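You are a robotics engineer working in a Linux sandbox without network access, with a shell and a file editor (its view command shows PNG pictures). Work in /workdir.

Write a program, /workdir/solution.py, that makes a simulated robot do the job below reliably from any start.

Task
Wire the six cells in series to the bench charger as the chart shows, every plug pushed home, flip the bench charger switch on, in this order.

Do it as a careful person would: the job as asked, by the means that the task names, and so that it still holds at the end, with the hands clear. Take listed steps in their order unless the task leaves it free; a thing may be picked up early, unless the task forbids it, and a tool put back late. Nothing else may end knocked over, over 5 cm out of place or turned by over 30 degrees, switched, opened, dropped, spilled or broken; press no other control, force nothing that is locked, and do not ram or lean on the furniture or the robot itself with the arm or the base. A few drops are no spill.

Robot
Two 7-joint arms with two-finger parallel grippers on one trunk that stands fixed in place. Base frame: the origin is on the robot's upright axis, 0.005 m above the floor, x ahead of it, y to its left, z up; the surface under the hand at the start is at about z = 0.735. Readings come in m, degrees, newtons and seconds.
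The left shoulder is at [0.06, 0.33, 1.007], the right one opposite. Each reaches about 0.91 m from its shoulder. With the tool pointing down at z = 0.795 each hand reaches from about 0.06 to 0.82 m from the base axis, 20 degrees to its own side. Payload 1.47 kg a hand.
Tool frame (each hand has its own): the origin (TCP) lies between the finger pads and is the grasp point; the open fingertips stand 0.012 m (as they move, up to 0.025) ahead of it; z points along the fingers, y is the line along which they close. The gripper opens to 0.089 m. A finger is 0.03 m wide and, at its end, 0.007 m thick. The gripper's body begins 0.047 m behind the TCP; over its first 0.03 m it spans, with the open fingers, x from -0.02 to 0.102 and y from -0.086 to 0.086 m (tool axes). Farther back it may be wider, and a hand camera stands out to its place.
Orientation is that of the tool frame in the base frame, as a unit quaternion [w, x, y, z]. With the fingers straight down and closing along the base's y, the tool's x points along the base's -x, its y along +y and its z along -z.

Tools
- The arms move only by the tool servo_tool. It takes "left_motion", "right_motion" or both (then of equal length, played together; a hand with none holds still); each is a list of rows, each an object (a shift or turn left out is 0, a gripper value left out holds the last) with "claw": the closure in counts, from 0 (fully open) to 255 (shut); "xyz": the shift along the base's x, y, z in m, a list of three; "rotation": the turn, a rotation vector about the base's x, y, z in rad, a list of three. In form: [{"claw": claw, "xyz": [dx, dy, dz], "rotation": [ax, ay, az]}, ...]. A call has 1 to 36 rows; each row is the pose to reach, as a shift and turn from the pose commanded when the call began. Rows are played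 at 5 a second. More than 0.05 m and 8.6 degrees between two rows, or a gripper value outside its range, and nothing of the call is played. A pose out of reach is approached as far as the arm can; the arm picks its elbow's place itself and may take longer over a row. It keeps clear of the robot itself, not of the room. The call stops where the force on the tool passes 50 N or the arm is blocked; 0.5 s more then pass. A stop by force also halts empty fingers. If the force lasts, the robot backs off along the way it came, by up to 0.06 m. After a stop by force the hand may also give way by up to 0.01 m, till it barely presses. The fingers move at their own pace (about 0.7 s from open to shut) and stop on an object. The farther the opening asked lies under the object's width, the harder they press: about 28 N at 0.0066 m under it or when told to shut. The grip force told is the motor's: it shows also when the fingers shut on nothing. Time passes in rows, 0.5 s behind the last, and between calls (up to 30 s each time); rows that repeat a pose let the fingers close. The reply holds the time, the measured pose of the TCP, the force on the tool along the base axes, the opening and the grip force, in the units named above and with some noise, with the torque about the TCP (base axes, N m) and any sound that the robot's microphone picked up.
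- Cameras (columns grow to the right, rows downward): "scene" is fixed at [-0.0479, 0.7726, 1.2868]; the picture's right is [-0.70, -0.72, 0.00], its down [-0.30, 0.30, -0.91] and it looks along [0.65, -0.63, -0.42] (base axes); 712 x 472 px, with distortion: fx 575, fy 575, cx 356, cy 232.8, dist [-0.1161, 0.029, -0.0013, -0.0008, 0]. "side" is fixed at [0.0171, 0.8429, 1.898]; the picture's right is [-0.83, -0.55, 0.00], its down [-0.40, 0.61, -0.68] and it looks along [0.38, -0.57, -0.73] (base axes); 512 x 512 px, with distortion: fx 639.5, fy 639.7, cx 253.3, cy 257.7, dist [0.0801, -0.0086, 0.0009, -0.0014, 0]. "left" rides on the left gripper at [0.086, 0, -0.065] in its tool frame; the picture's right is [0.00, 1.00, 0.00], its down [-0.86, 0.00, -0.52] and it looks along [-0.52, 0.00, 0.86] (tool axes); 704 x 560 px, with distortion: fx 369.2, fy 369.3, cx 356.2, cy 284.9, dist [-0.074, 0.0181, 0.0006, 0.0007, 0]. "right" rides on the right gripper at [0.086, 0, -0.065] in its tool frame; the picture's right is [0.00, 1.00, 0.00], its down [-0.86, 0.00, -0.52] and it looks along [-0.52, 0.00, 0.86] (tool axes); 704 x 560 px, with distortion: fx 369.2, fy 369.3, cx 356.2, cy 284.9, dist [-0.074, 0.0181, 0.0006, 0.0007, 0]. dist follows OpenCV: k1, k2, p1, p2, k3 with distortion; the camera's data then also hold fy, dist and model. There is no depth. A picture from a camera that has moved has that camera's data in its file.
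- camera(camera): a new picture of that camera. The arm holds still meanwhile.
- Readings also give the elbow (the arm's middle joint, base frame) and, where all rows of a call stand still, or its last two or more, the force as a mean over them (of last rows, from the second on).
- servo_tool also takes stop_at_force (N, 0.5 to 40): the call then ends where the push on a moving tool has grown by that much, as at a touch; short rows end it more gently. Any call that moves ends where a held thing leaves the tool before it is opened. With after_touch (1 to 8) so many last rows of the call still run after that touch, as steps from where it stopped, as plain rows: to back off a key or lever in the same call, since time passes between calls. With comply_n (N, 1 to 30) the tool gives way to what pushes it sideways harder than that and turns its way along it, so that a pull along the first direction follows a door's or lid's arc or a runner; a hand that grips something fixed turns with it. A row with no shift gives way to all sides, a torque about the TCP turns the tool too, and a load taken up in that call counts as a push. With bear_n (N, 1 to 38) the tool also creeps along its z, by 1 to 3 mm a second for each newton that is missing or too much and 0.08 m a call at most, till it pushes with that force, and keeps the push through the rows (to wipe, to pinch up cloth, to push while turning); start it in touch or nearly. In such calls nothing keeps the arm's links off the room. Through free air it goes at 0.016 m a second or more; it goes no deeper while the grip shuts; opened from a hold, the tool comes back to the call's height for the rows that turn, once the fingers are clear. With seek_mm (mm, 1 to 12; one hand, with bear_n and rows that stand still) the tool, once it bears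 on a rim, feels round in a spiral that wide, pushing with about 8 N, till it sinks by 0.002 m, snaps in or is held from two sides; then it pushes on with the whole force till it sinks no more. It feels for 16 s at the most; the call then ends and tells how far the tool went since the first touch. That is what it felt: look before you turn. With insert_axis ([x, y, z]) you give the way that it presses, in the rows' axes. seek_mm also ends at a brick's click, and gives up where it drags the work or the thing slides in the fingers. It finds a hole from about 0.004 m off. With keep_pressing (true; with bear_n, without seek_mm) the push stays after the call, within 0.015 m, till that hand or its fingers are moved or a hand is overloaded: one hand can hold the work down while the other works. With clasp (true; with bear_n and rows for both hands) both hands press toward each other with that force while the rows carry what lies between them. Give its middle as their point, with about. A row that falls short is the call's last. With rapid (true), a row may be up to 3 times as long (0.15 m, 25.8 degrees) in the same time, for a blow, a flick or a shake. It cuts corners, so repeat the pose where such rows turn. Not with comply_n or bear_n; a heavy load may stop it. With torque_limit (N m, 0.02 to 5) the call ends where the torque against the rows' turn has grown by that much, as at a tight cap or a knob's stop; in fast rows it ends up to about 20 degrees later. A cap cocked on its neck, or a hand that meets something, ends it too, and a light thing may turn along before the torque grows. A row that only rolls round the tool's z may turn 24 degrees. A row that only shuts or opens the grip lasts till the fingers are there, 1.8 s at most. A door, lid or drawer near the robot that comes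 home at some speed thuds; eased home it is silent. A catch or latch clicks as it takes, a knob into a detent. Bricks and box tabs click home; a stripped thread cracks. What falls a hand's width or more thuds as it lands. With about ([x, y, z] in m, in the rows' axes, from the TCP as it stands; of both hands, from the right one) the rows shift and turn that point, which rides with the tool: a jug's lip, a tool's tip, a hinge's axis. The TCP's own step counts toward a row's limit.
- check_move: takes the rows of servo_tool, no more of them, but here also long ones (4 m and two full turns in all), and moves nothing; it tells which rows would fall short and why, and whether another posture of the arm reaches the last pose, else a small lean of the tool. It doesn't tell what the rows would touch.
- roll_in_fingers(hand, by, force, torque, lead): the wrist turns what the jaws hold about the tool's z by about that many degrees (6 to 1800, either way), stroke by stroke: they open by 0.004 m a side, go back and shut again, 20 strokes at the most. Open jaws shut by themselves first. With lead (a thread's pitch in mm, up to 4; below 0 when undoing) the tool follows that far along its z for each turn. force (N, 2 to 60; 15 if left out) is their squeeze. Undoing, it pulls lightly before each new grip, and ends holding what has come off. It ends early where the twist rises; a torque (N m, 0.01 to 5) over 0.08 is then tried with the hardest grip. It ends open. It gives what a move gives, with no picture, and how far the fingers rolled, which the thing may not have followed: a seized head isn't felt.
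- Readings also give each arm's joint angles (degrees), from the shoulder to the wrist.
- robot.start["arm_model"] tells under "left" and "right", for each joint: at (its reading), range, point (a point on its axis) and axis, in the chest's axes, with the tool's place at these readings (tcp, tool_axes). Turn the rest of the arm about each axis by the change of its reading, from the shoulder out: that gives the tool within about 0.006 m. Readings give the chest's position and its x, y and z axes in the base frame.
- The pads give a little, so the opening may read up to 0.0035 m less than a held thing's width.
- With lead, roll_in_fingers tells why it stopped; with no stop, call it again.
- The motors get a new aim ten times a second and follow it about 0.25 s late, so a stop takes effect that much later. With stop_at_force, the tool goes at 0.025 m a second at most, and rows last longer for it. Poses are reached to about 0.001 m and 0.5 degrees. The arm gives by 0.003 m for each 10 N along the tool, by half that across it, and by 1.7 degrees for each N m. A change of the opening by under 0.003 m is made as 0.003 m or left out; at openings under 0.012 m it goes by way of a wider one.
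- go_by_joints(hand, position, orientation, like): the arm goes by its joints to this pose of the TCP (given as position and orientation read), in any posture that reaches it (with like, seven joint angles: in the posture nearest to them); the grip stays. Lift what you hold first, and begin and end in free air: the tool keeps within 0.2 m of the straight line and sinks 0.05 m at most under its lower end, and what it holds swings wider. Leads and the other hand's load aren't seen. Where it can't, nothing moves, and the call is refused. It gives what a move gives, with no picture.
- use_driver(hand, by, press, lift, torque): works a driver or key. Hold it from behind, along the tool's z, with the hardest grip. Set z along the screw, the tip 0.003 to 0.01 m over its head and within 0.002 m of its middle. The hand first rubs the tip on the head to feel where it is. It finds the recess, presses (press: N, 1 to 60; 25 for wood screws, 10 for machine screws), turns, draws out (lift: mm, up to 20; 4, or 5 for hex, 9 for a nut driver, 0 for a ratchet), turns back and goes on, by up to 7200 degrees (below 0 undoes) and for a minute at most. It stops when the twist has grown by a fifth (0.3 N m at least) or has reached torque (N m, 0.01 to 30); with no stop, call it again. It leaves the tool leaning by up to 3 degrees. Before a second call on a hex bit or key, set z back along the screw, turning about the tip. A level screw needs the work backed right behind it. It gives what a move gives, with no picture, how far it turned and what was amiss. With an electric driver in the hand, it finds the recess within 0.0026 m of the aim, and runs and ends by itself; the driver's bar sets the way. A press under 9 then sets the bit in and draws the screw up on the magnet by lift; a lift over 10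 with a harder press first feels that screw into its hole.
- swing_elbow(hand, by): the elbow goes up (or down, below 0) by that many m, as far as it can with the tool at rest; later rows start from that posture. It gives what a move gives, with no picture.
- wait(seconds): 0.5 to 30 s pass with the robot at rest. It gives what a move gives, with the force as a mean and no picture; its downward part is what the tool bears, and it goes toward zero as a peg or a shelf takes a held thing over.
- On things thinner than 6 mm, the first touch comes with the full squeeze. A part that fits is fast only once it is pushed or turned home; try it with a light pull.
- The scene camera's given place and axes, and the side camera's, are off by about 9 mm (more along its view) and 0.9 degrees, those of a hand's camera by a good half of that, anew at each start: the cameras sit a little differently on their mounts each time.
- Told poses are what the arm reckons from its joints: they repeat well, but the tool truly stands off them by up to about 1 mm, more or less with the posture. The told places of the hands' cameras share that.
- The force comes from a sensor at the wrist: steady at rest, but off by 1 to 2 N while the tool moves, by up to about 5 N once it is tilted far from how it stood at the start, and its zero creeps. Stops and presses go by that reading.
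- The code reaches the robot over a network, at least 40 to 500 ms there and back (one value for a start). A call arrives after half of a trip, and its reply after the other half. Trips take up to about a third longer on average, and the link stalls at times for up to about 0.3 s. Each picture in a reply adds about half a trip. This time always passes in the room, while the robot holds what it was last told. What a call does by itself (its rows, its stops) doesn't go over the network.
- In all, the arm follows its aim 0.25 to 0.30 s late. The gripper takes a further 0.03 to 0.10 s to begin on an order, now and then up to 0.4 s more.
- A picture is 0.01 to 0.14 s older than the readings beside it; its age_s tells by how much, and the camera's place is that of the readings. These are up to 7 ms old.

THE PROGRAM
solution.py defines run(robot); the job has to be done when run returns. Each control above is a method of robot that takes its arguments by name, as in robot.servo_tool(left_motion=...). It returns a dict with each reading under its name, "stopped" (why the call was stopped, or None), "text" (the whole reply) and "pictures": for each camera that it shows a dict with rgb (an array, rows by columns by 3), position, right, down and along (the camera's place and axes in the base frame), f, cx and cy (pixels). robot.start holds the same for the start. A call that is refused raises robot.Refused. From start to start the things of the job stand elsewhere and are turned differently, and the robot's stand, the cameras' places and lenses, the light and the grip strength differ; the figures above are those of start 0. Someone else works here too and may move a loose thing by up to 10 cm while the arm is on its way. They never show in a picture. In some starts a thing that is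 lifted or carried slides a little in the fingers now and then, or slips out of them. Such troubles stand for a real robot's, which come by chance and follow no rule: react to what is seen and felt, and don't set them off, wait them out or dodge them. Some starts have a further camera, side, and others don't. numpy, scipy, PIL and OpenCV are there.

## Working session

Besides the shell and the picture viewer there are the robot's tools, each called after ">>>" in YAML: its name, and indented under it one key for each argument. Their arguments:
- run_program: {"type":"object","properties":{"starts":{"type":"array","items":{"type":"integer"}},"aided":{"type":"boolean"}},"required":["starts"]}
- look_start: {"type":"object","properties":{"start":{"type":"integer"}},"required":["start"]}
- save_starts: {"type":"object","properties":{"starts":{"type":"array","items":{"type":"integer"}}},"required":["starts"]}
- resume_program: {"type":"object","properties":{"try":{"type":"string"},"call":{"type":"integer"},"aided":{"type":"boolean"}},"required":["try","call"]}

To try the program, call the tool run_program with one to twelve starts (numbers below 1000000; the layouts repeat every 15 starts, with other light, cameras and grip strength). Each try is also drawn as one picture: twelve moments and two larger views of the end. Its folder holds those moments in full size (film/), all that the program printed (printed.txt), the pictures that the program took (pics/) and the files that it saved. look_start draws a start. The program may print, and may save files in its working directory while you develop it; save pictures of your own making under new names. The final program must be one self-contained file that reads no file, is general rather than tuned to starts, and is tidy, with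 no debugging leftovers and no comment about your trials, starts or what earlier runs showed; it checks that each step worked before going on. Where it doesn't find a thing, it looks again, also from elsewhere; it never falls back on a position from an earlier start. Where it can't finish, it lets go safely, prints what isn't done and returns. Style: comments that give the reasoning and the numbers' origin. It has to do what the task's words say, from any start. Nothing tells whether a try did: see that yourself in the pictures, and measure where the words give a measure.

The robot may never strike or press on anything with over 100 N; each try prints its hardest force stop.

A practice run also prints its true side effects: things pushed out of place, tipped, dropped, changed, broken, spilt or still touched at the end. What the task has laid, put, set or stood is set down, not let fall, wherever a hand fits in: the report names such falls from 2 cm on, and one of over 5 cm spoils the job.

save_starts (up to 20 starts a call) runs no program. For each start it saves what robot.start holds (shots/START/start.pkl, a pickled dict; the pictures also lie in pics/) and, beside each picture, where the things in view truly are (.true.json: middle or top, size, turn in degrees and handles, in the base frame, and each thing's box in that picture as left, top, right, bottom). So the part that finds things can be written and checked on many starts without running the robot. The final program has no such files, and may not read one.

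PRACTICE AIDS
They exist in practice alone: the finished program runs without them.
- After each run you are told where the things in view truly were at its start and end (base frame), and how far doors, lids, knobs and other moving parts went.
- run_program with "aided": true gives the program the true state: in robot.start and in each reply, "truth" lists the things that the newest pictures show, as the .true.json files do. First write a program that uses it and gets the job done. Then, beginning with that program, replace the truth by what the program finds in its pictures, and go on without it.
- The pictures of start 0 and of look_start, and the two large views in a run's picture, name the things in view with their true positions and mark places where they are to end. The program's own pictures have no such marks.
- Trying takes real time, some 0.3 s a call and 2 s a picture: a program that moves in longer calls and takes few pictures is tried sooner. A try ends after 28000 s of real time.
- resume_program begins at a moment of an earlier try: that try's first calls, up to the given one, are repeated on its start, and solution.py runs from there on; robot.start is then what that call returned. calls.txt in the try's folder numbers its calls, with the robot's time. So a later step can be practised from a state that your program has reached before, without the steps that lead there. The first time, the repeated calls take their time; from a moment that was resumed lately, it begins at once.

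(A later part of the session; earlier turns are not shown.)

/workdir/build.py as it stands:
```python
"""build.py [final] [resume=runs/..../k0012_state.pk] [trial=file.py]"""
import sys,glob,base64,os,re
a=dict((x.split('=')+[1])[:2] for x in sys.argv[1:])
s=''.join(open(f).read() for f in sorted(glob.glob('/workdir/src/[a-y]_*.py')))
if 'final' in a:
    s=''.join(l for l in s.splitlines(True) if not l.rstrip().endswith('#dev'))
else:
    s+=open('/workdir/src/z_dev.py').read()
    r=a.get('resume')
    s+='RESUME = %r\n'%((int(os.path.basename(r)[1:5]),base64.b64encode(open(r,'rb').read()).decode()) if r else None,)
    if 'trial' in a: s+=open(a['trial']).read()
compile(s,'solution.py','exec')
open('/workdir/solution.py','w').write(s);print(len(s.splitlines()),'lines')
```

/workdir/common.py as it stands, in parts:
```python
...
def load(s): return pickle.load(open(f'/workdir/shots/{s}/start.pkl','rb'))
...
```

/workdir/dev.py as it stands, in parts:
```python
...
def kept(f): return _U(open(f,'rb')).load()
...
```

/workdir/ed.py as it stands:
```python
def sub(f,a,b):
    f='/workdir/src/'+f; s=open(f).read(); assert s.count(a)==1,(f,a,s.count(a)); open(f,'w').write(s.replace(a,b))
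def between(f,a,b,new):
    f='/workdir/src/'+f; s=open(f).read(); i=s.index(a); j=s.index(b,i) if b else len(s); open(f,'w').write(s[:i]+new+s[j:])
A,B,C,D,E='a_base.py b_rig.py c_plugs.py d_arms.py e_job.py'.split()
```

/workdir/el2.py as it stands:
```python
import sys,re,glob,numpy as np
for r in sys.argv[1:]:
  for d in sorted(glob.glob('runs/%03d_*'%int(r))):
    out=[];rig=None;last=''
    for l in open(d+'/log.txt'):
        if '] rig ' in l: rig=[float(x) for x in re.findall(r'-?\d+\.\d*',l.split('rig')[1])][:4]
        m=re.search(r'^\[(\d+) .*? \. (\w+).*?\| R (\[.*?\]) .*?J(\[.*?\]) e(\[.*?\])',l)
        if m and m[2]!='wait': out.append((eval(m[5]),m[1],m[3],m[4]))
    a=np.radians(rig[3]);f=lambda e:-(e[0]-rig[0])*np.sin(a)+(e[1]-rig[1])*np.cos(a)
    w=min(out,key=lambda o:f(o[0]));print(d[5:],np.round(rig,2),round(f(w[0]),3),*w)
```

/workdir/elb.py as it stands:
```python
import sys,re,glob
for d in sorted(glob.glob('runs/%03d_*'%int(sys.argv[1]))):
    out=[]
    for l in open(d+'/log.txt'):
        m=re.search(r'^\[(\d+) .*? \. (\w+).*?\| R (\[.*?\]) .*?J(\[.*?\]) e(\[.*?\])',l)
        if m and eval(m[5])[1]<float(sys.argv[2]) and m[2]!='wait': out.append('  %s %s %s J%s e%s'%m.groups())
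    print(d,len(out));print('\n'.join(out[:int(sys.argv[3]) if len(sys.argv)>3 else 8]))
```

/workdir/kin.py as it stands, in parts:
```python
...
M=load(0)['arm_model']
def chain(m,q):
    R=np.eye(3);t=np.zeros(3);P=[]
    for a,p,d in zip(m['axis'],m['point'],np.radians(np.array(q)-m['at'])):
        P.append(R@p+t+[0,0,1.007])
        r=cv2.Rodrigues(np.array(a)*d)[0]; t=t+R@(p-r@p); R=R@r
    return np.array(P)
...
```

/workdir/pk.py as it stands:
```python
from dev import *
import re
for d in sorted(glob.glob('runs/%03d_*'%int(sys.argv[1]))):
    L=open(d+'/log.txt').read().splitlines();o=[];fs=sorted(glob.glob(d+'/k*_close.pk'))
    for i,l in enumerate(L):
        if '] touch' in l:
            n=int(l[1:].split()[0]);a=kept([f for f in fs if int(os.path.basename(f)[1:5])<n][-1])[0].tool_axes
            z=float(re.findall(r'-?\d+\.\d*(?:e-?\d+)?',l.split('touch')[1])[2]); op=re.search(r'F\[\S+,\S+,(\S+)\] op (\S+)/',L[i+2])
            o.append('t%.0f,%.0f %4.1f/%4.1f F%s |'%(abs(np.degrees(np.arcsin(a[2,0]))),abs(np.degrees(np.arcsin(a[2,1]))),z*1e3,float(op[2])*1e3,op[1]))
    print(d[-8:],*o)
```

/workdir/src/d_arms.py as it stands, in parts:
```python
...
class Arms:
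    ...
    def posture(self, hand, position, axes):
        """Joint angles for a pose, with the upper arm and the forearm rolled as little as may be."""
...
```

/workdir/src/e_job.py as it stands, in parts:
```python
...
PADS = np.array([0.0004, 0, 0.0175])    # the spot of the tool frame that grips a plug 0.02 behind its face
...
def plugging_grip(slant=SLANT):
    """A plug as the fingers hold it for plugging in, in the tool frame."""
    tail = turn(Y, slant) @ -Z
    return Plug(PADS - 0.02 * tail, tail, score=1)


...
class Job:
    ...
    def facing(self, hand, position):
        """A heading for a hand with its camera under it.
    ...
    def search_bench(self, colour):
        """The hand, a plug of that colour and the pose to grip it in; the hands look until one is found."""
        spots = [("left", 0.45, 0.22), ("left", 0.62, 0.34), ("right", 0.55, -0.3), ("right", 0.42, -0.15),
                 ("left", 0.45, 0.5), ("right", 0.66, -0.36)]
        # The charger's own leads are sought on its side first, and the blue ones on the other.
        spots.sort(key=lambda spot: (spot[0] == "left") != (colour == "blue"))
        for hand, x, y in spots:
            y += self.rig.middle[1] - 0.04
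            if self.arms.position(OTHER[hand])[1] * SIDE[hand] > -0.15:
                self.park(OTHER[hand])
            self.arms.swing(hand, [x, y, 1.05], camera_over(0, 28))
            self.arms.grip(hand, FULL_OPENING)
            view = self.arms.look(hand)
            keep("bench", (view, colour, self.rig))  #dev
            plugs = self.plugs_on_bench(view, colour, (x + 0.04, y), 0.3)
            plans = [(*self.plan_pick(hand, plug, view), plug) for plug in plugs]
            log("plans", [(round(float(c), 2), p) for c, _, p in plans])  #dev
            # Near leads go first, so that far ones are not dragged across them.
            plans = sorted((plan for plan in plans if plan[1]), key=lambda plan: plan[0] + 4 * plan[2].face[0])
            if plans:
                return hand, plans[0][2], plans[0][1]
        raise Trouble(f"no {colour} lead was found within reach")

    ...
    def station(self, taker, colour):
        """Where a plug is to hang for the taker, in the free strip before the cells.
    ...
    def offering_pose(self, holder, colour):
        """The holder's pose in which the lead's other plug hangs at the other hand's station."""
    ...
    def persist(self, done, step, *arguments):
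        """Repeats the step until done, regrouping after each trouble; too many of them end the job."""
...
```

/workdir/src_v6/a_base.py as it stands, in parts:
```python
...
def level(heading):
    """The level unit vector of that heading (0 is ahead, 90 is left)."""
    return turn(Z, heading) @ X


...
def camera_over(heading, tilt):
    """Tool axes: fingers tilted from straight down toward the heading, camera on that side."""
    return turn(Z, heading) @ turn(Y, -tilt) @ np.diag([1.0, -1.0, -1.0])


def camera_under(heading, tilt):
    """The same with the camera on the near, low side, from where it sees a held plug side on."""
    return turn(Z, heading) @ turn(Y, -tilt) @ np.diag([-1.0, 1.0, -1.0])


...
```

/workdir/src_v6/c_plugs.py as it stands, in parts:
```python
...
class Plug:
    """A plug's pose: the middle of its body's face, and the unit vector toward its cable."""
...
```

```bash
cd /workdir && cat > t_c.py <<'E'
from dev import *
from common import load
import kin
class R: start=load(0)
job=Job(R); arms=job.arms; h='right'
def el(tag,p,a):
    q=arms.posture(h,np.array(p,float),a); e=kin.chain(kin.M[h],q)[3]
    print('%-22s'%tag,np.round(p,2),np.round(q).astype(int),np.round(e,3),'<<<' if e[1]<-0.375 else '')
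for ry in (0.06,0.17):
    for x,y in ((0.55,-0.3),(0.42,-0.15),(0.66,-0.36)): el('search',[x,y+ry-0.04,1.05],camera_over(0,28))
    el('wiring',[0.5,ry-0.2,1.055],camera_over(25,25))
rig=kept(sorted(glob.glob('runs/040_start130/k*_state.pk'))[3])[0]['rig']; job.rig=rig
for sh in [(0, 0, 0), (0, 0.07, 0.02), (0, -0.07, 0.02)]:
    for p,a in [((0.50, -0.10, 1.06), camera_over(15, 25)), ((0.55, -0.06, 0.99), camera_over(30, 31)),((0.52, 0.06, 1.00), camera_under(5, 37))]: el('calib',np.add(p,sh),a)
for c in ('blue','red'):
    for s in (0,1,2):
        job.setbacks=s; job.picker=h; job.grips={h:Plug(np.array([-0.016,0,0.02]),X)}; el('offer pick '+c,*job.offering_pose(h,c))
        job.grips={h:Plug(np.array([0.016,0,0.02]),-X)}; el('offer flip '+c,*job.offering_pose(h,c))
    for s in (0,3,6):
        job.setbacks=s; job.picker=None; job.grips={h:plugging_grip()}; el('offer '+c,*job.offering_pose(h,c))
    st=job.station(h,c); hd=job.facing(h,st)
    for aside,back,t in ((-12,0.1,39),(-28,0.05,39),(0,0.05,39),(0,0.035,65),(-28,0.035,65),(0,0.07,55)):
        a=camera_under(hd+aside,t); el('take %d %d'%(aside,t),st+0.02*Z-a@PADS-back*level(hd+aside),a)
el('lay pick',[0.44,-0.015,0.985],camera_over(70,30)); el('lay',[0.44,-0.015,0.985],camera_under(10,30))
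el('handover',[0.42,-0.22,1.0],camera_over(35,0)); el('measure',[0.42,0.04,0.955],camera_under(10,39)); el('measure',[0.42,-0.04,0.955],camera_under(9,39))
for y in (-0.1,-0.2,-0.3,-0.4): el('lift',[0.40,y,1.195],camera_over(0,10))
E
python t_c.py
```

```text
search                 [ 0.55 -0.28  1.05] [  7 -17   0 131  -5  38  10] [ 0.027 -0.334  1.303] 
search                 [ 0.42 -0.13  1.05] [ 34 -30   2 140 -20  49  46] [-0.026 -0.386  1.286] <<<
search                 [ 0.66 -0.34  1.05] [ -1   4   0 109   1  39  -2] [ 0.132 -0.331  1.296] 
wiring                 [ 0.5  -0.14  1.06] [ 23 -18   0 130   1  43  -3] [ 0.023 -0.346  1.302] 
search                 [ 0.55 -0.17  1.05] [ 21 -11   1 125 -15  41  30] [ 0.055 -0.332  1.305] 
search                 [ 0.42 -0.02  1.05] [ 48 -15   1 126 -26  52  62] [ 0.043 -0.347  1.304] 
search                 [ 0.66 -0.23  1.05] [ 11   6   0 107  -8  40  16] [ 0.14  -0.315  1.293] 
wiring                 [ 0.5  -0.03  1.06] [ 36  -7   0 119  -7  44  14] [ 0.072 -0.321  1.304] 
calib                  [ 0.5  -0.1   1.06] [ 29 -14   0 125  -9  45  19] [ 0.041 -0.34   1.304] 
calib                  [ 0.55 -0.06  0.99] [ 29  -1   0 127   2  23  -3] [ 0.099 -0.308  1.301] 
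calib                  [0.52 0.06 1.  ] [  47    8   -1  113  -41   37 -111] [ 0.124 -0.264  1.29 ] 
calib                  [ 0.5  -0.03  1.08] [ 37  -7   0 115 -12  50  28] [ 0.073 -0.32   1.304] 
calib                  [0.55 0.01 1.01] [ 35   4   0 118  -6  28  10] [ 0.119 -0.288  1.296] 
calib                  [0.52 0.13 1.02] [  53   17   -2   98  -38   45 -111] [ 0.142 -0.224  1.273] 
calib                  [ 0.5  -0.17  1.08] [ 21 -21   0 128  -3  48   8] [ 0.009 -0.349  1.3  ] 
calib                  [ 0.55 -0.13  1.01] [ 22  -8   0 131  10  27 -16] [ 0.068 -0.327  1.305] 
calib                  [ 0.52 -0.01  1.02] [  39   -2    0  123  -38   34 -118] [ 0.091 -0.305  1.302] 
offer pick blue        [0.42 0.01 1.15] [ 39 -10   0 104  11  69 -33] [ 0.062 -0.329  1.305] 
offer flip blue        [0.47 0.14 1.19] [ 46  19   0  61   8  81 -24] [ 0.162 -0.224  1.266] 
offer pick blue        [0.4  0.03 1.15] [ 47 -13   0 108  -1  65   2] [ 0.051 -0.34   1.304] 
offer flip blue        [0.49 0.12 1.19] [46 19  0 62 -1 79  1] [ 0.161 -0.224  1.266] 
offer pick blue        [0.44 0.01 1.15] [ 34  -3   0  96  17  77 -58] [ 0.09  -0.309  1.302] 
offer flip blue        [0.44 0.15 1.19] [ 46  20   1  59  14  86 -43] [ 0.165 -0.223  1.264] 
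offer blue             [0.41 0.06 1.13] [  46   18    0   66    4  103 -153] [ 0.158 -0.227  1.269] 
offer blue             [0.41 0.08 1.13] [  46   18    0   67    7   99 -118] [ 0.157 -0.228  1.269] 
offer blue             [0.4  0.07 1.13] [  46   18    0   66    5  101 -138] [ 0.158 -0.228  1.269] 
take -12 39            [0.33 0.05 1.02] [ 69 -11   1 129 -45  58 -85] [ 0.057 -0.335  1.305] 
take -28 39            [0.38 0.07 1.02] [ 66   2   0 113 -43  67 -78] [ 0.086 -0.272  1.298] 
take 0 39              [0.38 0.04 1.02] [  56  -14    2  134  -44   41 -103] [ 0.047 -0.346  1.304] 
take 0 65              [0.39 0.04 1.01] [ 62 -13   1 141 -90  46 -60] [ 0.053 -0.342  1.304] 
take -28 65            [0.39 0.07 1.01] [ 74   8  -1 118 -68  77 -57] [ 0.085 -0.243  1.29 ] 
take 0 55              [0.36 0.04 1.02] [ 63 -18   2 142 -72  44 -75] [ 0.04  -0.365  1.302] 
offer pick red         [0.42 0.01 1.21] [ 39  -7   0  91  10  79 -32] [ 0.073 -0.32   1.304] 
offer flip red         [0.47 0.14 1.25] [ 44  36   7  23   3 102 -20] [ 0.21  -0.176  1.213] 
offer pick red         [0.4  0.03 1.21] [ 47 -10   0  95  -1  75   2] [ 0.06  -0.33   1.305] 
offer flip red         [0.49 0.12 1.25] [ 47  36   0  23   0 101   1] [ 0.208 -0.174  1.212] 
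offer pick red         [0.44 0.01 1.21] [ 34   0   0  82  17  87 -55] [ 0.105 -0.3    1.3  ] 
offer flip red         [0.44 0.15 1.25] [ 41  36  15  23   4 105 -36] [ 0.212 -0.179  1.213] 
offer red              [0.41 0.06 1.19] [  46   29    0   39    4  120 -152] [ 0.19  -0.195  1.238] 
offer red              [0.41 0.08 1.19] [  46   27    0   42    7  114 -116] [ 0.186 -0.199  1.243] 
offer red              [0.4  0.07 1.19] [  46   28    0   40    6  118 -136] [ 0.188 -0.196  1.24 ] 
take -12 39            [0.33 0.05 0.97] [ 68  -8   1 133 -49  52 -79] [ 0.064 -0.318  1.304] 
take -28 39            [0.38 0.07 0.97] [ 66   5   0 117 -45  62 -73] [ 0.092 -0.259  1.294] 
take 0 39              [0.38 0.04 0.97] [ 55 -10   1 137 -52  35 -95] [ 0.059 -0.329  1.305] 
take 0 65              [0.39 0.04 0.96] [ 77  18   1 133  84 -58 147] [ 0.09  -0.194  1.27 ] 
take -28 65            [0.39 0.07 0.96] [ 74  12  -1 120 -70  74 -51] [ 0.091 -0.222  1.282] 
take 0 55              [0.36 0.04 0.97] [ 63 -13   1 144 -80  42 -64] [ 0.053 -0.341  1.304] 
lay pick               [ 0.44 -0.02  0.98] [ 36 -11  -1 135  30  34 -57] [ 0.059 -0.332  1.305] 
lay                    [ 0.44 -0.02  0.98] [  43  -11    1  135  -30   34 -124] [ 0.057 -0.332  1.305] 
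handover               [ 0.42 -0.22  1.  ] [ 17 -19   0 131   0  68 -18] [ 0.016 -0.344  1.301] 
measure                [0.42 0.04 0.96] [ 51  -4   1 134 -55  30 -95] [ 0.079 -0.306  1.303] 
measure                [ 0.42 -0.04  0.96] [  40  -16    2  147  -54   25 -101] [ 0.037 -0.347  1.303] 
lift                   [ 0.4 -0.1  1.2] [ 37 -15   0  98  -6  90  37] [ 0.038 -0.347  1.303] 
lift                   [ 0.4 -0.2  1.2] [ 23 -25   0 106  -4  90  23] [-0.01  -0.36   1.295] 
lift                   [ 0.4 -0.3  1.2] [  6 -30   0 109  -1  90   6] [-0.039 -0.34   1.288] 
lift                   [ 0.4 -0.4  1.2] [-13 -28   0 108   2  90 -13] [-0.031 -0.309  1.29 ] 
```

```bash
cd /workdir && python - <<'E'
from ed import *
sub(E,'("right", 0.42, -0.15)','("right", 0.48, -0.15)')
E
cat > tr_pick2.py <<'E'
def trial(robot):
    job = Job(robot)
    job.persist(lambda: job.rig, job.find_rig)
    job.persist(lambda: len(job.grips) == 1 and not job.picker, job.next_step, "red", {"right": "charger+", "left": "1+"})
E
python build.py trial=tr_pick2.py
```

```text
1582 lines
```

>>> run_program:
  starts: [137,122,17,62,124,130]

```text
start 137: the program ran to its end; ended at 173 s after 116 calls; force stops 0; side effects: st red a is still touched; picture: runs/045_start137/film.png
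truly, at the start (base frame, m): blue lead middle [0.64, 0.281, 0.734]; blue plug middle [0.556, 0.286, 0.737], turned -79.0 degrees; blue plug middle [0.563, 0.245, 0.737], turned -79.0 degrees; blue lead middle [0.568, 0.355, 0.734]; blue plug middle [0.497, 0.4, 0.737], turned -108.0 degrees; blue plug middle [0.484, 0.36, 0.737], turned -108.0 degrees; blue lead middle [0.742, 0.384, 0.734]; blue plug middle [0.693, 0.434, 0.737], turned -126.0 degrees; blue plug middle [0.669, 0.4, 0.737], turned -126.0 degrees; blue lead middle [0.811, 0.221, 0.734]; blue plug middle [0.747, 0.277, 0.737], turned -116.0 degrees; blue plug middle [0.728, 0.239, 0.737], turned -116.0 degrees; blue lead middle [0.856, 0.378, 0.734]; blue plug middle [0.772, 0.372, 0.737], turned -71.0 degrees; blue plug middle [0.785, 0.332, 0.737], turned -72.0 degrees; red lead middle [0.669, -0.264, 0.734]
truly, at the end (base frame, m): blue lead middle [0.64, 0.281, 0.734]; blue plug middle [0.556, 0.286, 0.737], turned -79.0 degrees; blue plug middle [0.563, 0.245, 0.737], turned -79.0 degrees; blue lead middle [0.568, 0.355, 0.734]; blue plug middle [0.497, 0.4, 0.737], turned -108.0 degrees; blue plug middle [0.484, 0.36, 0.737], turned -108.0 degrees; blue lead middle [0.742, 0.384, 0.734]; blue plug middle [0.693, 0.434, 0.737], turned -126.0 degrees; blue plug middle [0.669, 0.4, 0.737], turned -126.0 degrees; blue lead middle [0.811, 0.221, 0.734]; blue plug middle [0.747, 0.277, 0.737], turned -116.0 degrees; blue plug middle [0.728, 0.239, 0.737], turned -116.0 degrees; blue lead middle [0.856, 0.378, 0.734]; blue plug middle [0.772, 0.372, 0.737], turned -71.0 degrees; blue plug middle [0.785, 0.332, 0.737], turned -72.0 degrees; red lead middle [0.444, 0.023, 0.995]
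calls 116 sim 173.4 real 270

start 122: the program ran to its end; ended at 179 s after 116 calls; force stops 0; side effects: st red a is still touched; st red b does not stay where it was left; picture: runs/045_start122/film.png
truly, at the start (base frame, m): blue lead middle [0.64, 0.281, 0.746]; blue plug middle [0.556, 0.286, 0.749], turned -79.0 degrees; blue plug middle [0.563, 0.245, 0.749], turned -79.0 degrees; blue lead middle [0.568, 0.355, 0.746]; blue plug middle [0.497, 0.4, 0.749], turned -108.0 degrees; blue plug middle [0.484, 0.36, 0.749], turned -108.0 degrees; blue lead middle [0.742, 0.384, 0.746]; blue plug middle [0.693, 0.434, 0.749], turned -126.0 degrees; blue plug middle [0.669, 0.4, 0.749], turned -126.0 degrees; blue lead middle [0.811, 0.221, 0.746]; blue plug middle [0.747, 0.277, 0.749], turned -116.0 degrees; blue plug middle [0.728, 0.239, 0.749], turned -116.0 degrees; blue lead middle [0.856, 0.378, 0.746]; blue plug middle [0.772, 0.372, 0.749], turned -71.0 degrees; blue plug middle [0.785, 0.332, 0.749], turned -72.0 degrees; red lead middle [0.669, -0.264, 0.745]
truly, at the end (base frame, m): blue lead middle [0.64, 0.281, 0.746]; blue plug middle [0.556, 0.286, 0.749], turned -79.0 degrees; blue plug middle [0.563, 0.245, 0.749], turned -79.0 degrees; blue lead middle [0.568, 0.355, 0.746]; blue plug middle [0.497, 0.4, 0.749], turned -108.0 degrees; blue plug middle [0.484, 0.36, 0.749], turned -108.0 degrees; blue lead middle [0.742, 0.384, 0.746]; blue plug middle [0.693, 0.434, 0.749], turned -126.0 degrees; blue plug middle [0.669, 0.4, 0.749], turned -126.0 degrees; blue lead middle [0.811, 0.221, 0.746]; blue plug middle [0.747, 0.277, 0.749], turned -116.0 degrees; blue plug middle [0.728, 0.239, 0.749], turned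 -116.0 degrees; blue lead middle [0.856, 0.378, 0.746]; blue plug middle [0.772, 0.372, 0.749], turned -71.0 degrees; blue plug middle [0.785, 0.332, 0.749], turned -72.0 degrees; red lead middle [0.437, 0.036, 1.002]
calls 116 sim 178.6 real 276

start 17: the program ran to its end; ended at 146 s after 91 calls; force stops 0; side effects: st red a is still touched; picture: runs/045_start17/film.png
truly, at the start (base frame, m): blue lead middle [0.64, 0.281, 0.751]; blue plug middle [0.556, 0.286, 0.754], turned -79.0 degrees; blue plug middle [0.563, 0.245, 0.754], turned -79.0 degrees; blue lead middle [0.568, 0.355, 0.751]; blue plug middle [0.497, 0.4, 0.754], turned -108.0 degrees; blue plug middle [0.484, 0.36, 0.754], turned -108.0 degrees; blue lead middle [0.742, 0.384, 0.751]; blue plug middle [0.693, 0.434, 0.754], turned -126.0 degrees; blue plug middle [0.669, 0.4, 0.754], turned -126.0 degrees; blue lead middle [0.811, 0.221, 0.751]; blue plug middle [0.747, 0.277, 0.754], turned -116.0 degrees; blue plug middle [0.728, 0.239, 0.754], turned -116.0 degrees; blue lead middle [0.856, 0.378, 0.751]; blue plug middle [0.772, 0.372, 0.754], turned -71.0 degrees; blue plug middle [0.785, 0.332, 0.754], turned -72.0 degrees; red lead middle [0.669, -0.264, 0.75]
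truly, at the end (base frame, m): blue lead middle [0.64, 0.281, 0.751]; blue plug middle [0.556, 0.286, 0.754], turned -79.0 degrees; blue plug middle [0.563, 0.245, 0.754], turned -79.0 degrees; blue lead middle [0.568, 0.355, 0.751]; blue plug middle [0.497, 0.4, 0.754], turned -108.0 degrees; blue plug middle [0.484, 0.36, 0.754], turned -108.0 degrees; blue lead middle [0.742, 0.384, 0.751]; blue plug middle [0.693, 0.434, 0.754], turned -126.0 degrees; blue plug middle [0.669, 0.4, 0.754], turned -126.0 degrees; blue lead middle [0.811, 0.221, 0.751]; blue plug middle [0.747, 0.277, 0.754], turned -116.0 degrees; blue plug middle [0.728, 0.239, 0.754], turned -116.0 degrees; blue lead middle [0.856, 0.378, 0.751]; blue plug middle [0.772, 0.372, 0.754], turned -71.0 degrees; blue plug middle [0.785, 0.332, 0.754], turned -72.0 degrees; red lead middle [0.441, 0.038, 1.007]
calls 91 sim 146.3 real 218

start 62: the program ran to its end; ended at 133 s after 89 calls; force stops 0; side effects: st red a is still touched; st red b does not stay where it was left; picture: runs/045_start62/film.png
truly, at the start (base frame, m): blue lead middle [0.64, 0.281, 0.734]; blue plug middle [0.556, 0.286, 0.737], turned -79.0 degrees; blue plug middle [0.563, 0.245, 0.737], turned -79.0 degrees; blue lead middle [0.568, 0.355, 0.734]; blue plug middle [0.497, 0.4, 0.737], turned -108.0 degrees; blue plug middle [0.484, 0.36, 0.737], turned -108.0 degrees; blue lead middle [0.742, 0.384, 0.734]; blue plug middle [0.693, 0.434, 0.737], turned -126.0 degrees; blue plug middle [0.669, 0.4, 0.737], turned -126.0 degrees; blue lead middle [0.811, 0.221, 0.734]; blue plug middle [0.747, 0.277, 0.737], turned -116.0 degrees; blue plug middle [0.728, 0.239, 0.737], turned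 -116.0 degrees; blue lead middle [0.856, 0.378, 0.734]; blue plug middle [0.772, 0.372, 0.737], turned -71.0 degrees; blue plug middle [0.785, 0.332, 0.737], turned -72.0 degrees; red lead middle [0.669, -0.264, 0.733]
truly, at the end (base frame, m): blue lead middle [0.64, 0.281, 0.734]; blue plug middle [0.556, 0.286, 0.737], turned -79.0 degrees; blue plug middle [0.563, 0.245, 0.737], turned -79.0 degrees; blue lead middle [0.568, 0.355, 0.734]; blue plug middle [0.497, 0.4, 0.737], turned -108.0 degrees; blue plug middle [0.484, 0.36, 0.737], turned -108.0 degrees; blue lead middle [0.742, 0.384, 0.734]; blue plug middle [0.693, 0.434, 0.737], turned -126.0 degrees; blue plug middle [0.669, 0.4, 0.737], turned -126.0 degrees; blue lead middle [0.811, 0.221, 0.734]; blue plug middle [0.747, 0.277, 0.737], turned -116.0 degrees; blue plug middle [0.728, 0.239, 0.737], turned -116.0 degrees; blue lead middle [0.856, 0.378, 0.734]; blue plug middle [0.772, 0.372, 0.737], turned -71.0 degrees; blue plug middle [0.785, 0.332, 0.737], turned -72.0 degrees; red lead middle [0.44, 0.021, 0.995]
calls 89 sim 133.4 real 204

start 124: the program ran to its end; ended at 90 s after 62 calls; force stops 0; side effects: st red a is still touched; st red b does not stay where it was left; picture: runs/045_start124/film.png
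truly, at the start (base frame, m): blue lead middle [0.667, 0.196, 0.741]; blue plug middle [0.607, 0.248, 0.744], turned -118.0 degrees; blue plug middle [0.587, 0.211, 0.744], turned -118.0 degrees; blue lead middle [0.699, 0.295, 0.741]; blue plug middle [0.624, 0.337, 0.744], turned -101.0 degrees; blue plug middle [0.616, 0.296, 0.744], turned -101.0 degrees; blue lead middle [0.514, 0.383, 0.741]; blue plug middle [0.434, 0.413, 0.744], turned -96.0 degrees; blue plug middle [0.43, 0.371, 0.744], turned -96.0 degrees; blue lead middle [0.798, 0.203, 0.741]; blue plug middle [0.725, 0.238, 0.744], turned -109.0 degrees; blue plug middle [0.712, 0.199, 0.744], turned -110.0 degrees; blue lead middle [0.801, 0.355, 0.741]; blue plug middle [0.717, 0.363, 0.744], turned -81.0 degrees; blue plug middle [0.723, 0.322, 0.744], turned -81.0 degrees; red lead middle [0.643, -0.311, 0.743]
truly, at the end (base frame, m): blue lead middle [0.667, 0.196, 0.741]; blue plug middle [0.607, 0.248, 0.744], turned -118.0 degrees; blue plug middle [0.587, 0.211, 0.744], turned -118.0 degrees; blue lead middle [0.699, 0.295, 0.741]; blue plug middle [0.624, 0.337, 0.744], turned -101.0 degrees; blue plug middle [0.616, 0.296, 0.744], turned -101.0 degrees; blue lead middle [0.514, 0.383, 0.741]; blue plug middle [0.434, 0.413, 0.744], turned -96.0 degrees; blue plug middle [0.43, 0.371, 0.744], turned -96.0 degrees; blue lead middle [0.798, 0.203, 0.741]; blue plug middle [0.725, 0.238, 0.744], turned -109.0 degrees; blue plug middle [0.712, 0.199, 0.744], turned -110.0 degrees; blue lead middle [0.801, 0.355, 0.741]; blue plug middle [0.717, 0.363, 0.744], turned -81.0 degrees; blue plug middle [0.723, 0.322, 0.744], turned -81.0 degrees; red lead middle [0.444, 0.025, 1.001]
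calls 62 sim 89.8 real 150

start 130: the program ran to its end; ended at 114 s after 62 calls; force stops 0; side effects: st red a is still touched; picture: runs/045_start130/film.png
truly, at the start (base frame, m): blue lead middle [0.545, 0.324, 0.745]; blue plug middle [0.468, 0.324, 0.748], turned -88.0 degrees; blue plug middle [0.469, 0.282, 0.748], turned -88.0 degrees; blue lead middle [0.498, 0.456, 0.745]; blue plug middle [0.417, 0.48, 0.748], turned -92.0 degrees; blue plug middle [0.416, 0.438, 0.748], turned -92.0 degrees; blue lead middle [0.585, 0.55, 0.745]; blue plug middle [0.5, 0.553, 0.748], turned -78.0 degrees; blue plug middle [0.509, 0.512, 0.748], turned -78.0 degrees; blue lead middle [0.776, 0.387, 0.745]; blue plug middle [0.695, 0.41, 0.748], turned -91.0 degrees; blue plug middle [0.694, 0.368, 0.748], turned -91.0 degrees; blue lead middle [0.79, 0.486, 0.745]; blue plug middle [0.713, 0.52, 0.748], turned -99.0 degrees; blue plug middle [0.706, 0.478, 0.748], turned -99.0 degrees; red lead middle [0.75, -0.135, 0.745]
truly, at the end (base frame, m): blue lead middle [0.545, 0.324, 0.745]; blue plug middle [0.468, 0.324, 0.748], turned -88.0 degrees; blue plug middle [0.469, 0.282, 0.748], turned -88.0 degrees; blue lead middle [0.498, 0.456, 0.745]; blue plug middle [0.417, 0.48, 0.748], turned -92.0 degrees; blue plug middle [0.416, 0.438, 0.748], turned -92.0 degrees; blue lead middle [0.585, 0.55, 0.745]; blue plug middle [0.5, 0.553, 0.748], turned -78.0 degrees; blue plug middle [0.509, 0.512, 0.748], turned -78.0 degrees; blue lead middle [0.776, 0.387, 0.745]; blue plug middle [0.695, 0.41, 0.748], turned -91.0 degrees; blue plug middle [0.694, 0.368, 0.748], turned -91.0 degrees; blue lead middle [0.79, 0.486, 0.745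]; blue plug middle [0.713, 0.52, 0.748], turned -99.0 degrees; blue plug middle [0.706, 0.478, 0.748], turned -99.0 degrees; red lead middle [0.433, 0.05, 0.997]
calls 62 sim 114.0 real 167
```

```bash
cd /workdir && python el2.py 45 | cut -c1-200; python pk.py 45; grep -h -E "TROUBLE|leant|blocked|REFUSED" runs/045_*/log.txt | cut -c1-200; python elb.py 45 -0.352 3
```

```text
045_start122 [ 0.65  0.06  0.84 -6.2 ] -0.479 [-0.0, -0.35, 1.3] 116 [0.4004,-0.2065,1.0338] [18,-22,1,128,0,75,-15]
045_start124 [0.63 0.02 0.83 1.76] -0.338 [0.04, -0.34, 1.3] 18 [0.5003,-0.0993,1.0598] [28,-14,2,125,-8,45,19]
045_start130 [0.64 0.17 0.84 3.43] -0.471 [0.04, -0.34, 1.3] 18 [0.4999,-0.1012,1.0597] [28,-14,1,125,-8,45,19]
045_start137 [ 0.65  0.06  0.83 -6.34] -0.48 [-0.0, -0.35, 1.3] 116 [0.3997,-0.2067,1.0211] [20,-23,0,130,0,72,-15]
045_start17 [ 0.65  0.06  0.84 -6.25] -0.471 [-0.01, -0.34, 1.3] 91 [0.4002,-0.2055,1.0375] [11,-23,8,128,3,75,-18]
045_start62 [ 0.65  0.06  0.83 -6.21] -0.474 [-0.04, -0.34, 1.29] 72 [0.4,-0.3012,1.191] [5,-30,0,110,-1,90,5]
start122 t0,8  2.1/10.5 F0.2 | t0,8  2.1/10.9 F0.0 | t15,0 -1.1/11.9 F0.8 |
start124 t15,0  3.1/11.5 F0.1 |
start130 t30,0 -0.5/12.0 F0.3 |
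start137 t0,8  1.8/10.5 F-0.1 | t0,8  2.0/10.5 F-0.3 | t15,0 -1.6/12.0 F-0.4 |
_start17 t0,8  3.2/10.4 F-0.3 | t0,0 -0.1/12.0 F0.0 |
_start62 t0,8  2.8/10.5 F0.5 | t0,0 -0.5/11.9 F0.6 |
[49 76] TROUBLE the fingers got no good hold of the red plug
[75 115] TROUBLE the fingers got no good hold of the red plug
[51 76] TROUBLE the fingers got no good hold of the red plug
[77 114] TROUBLE the fingers got no good hold of the red plug
[51 81] TROUBLE the fingers got no good hold of the red plug
[50 73] TROUBLE the fingers got no good hold of the red plug
runs/045_start122 0

runs/045_start124 0

runs/045_start130 0

runs/045_start137 0

runs/045_start17 0

runs/045_start62 0
```

```bash
cd /workdir && python build.py final && awk 'length>120' solution.py; python build.py; rm -rf src_v7; cp -r src src_v7
```

```text
1483 lines
1578 lines
```

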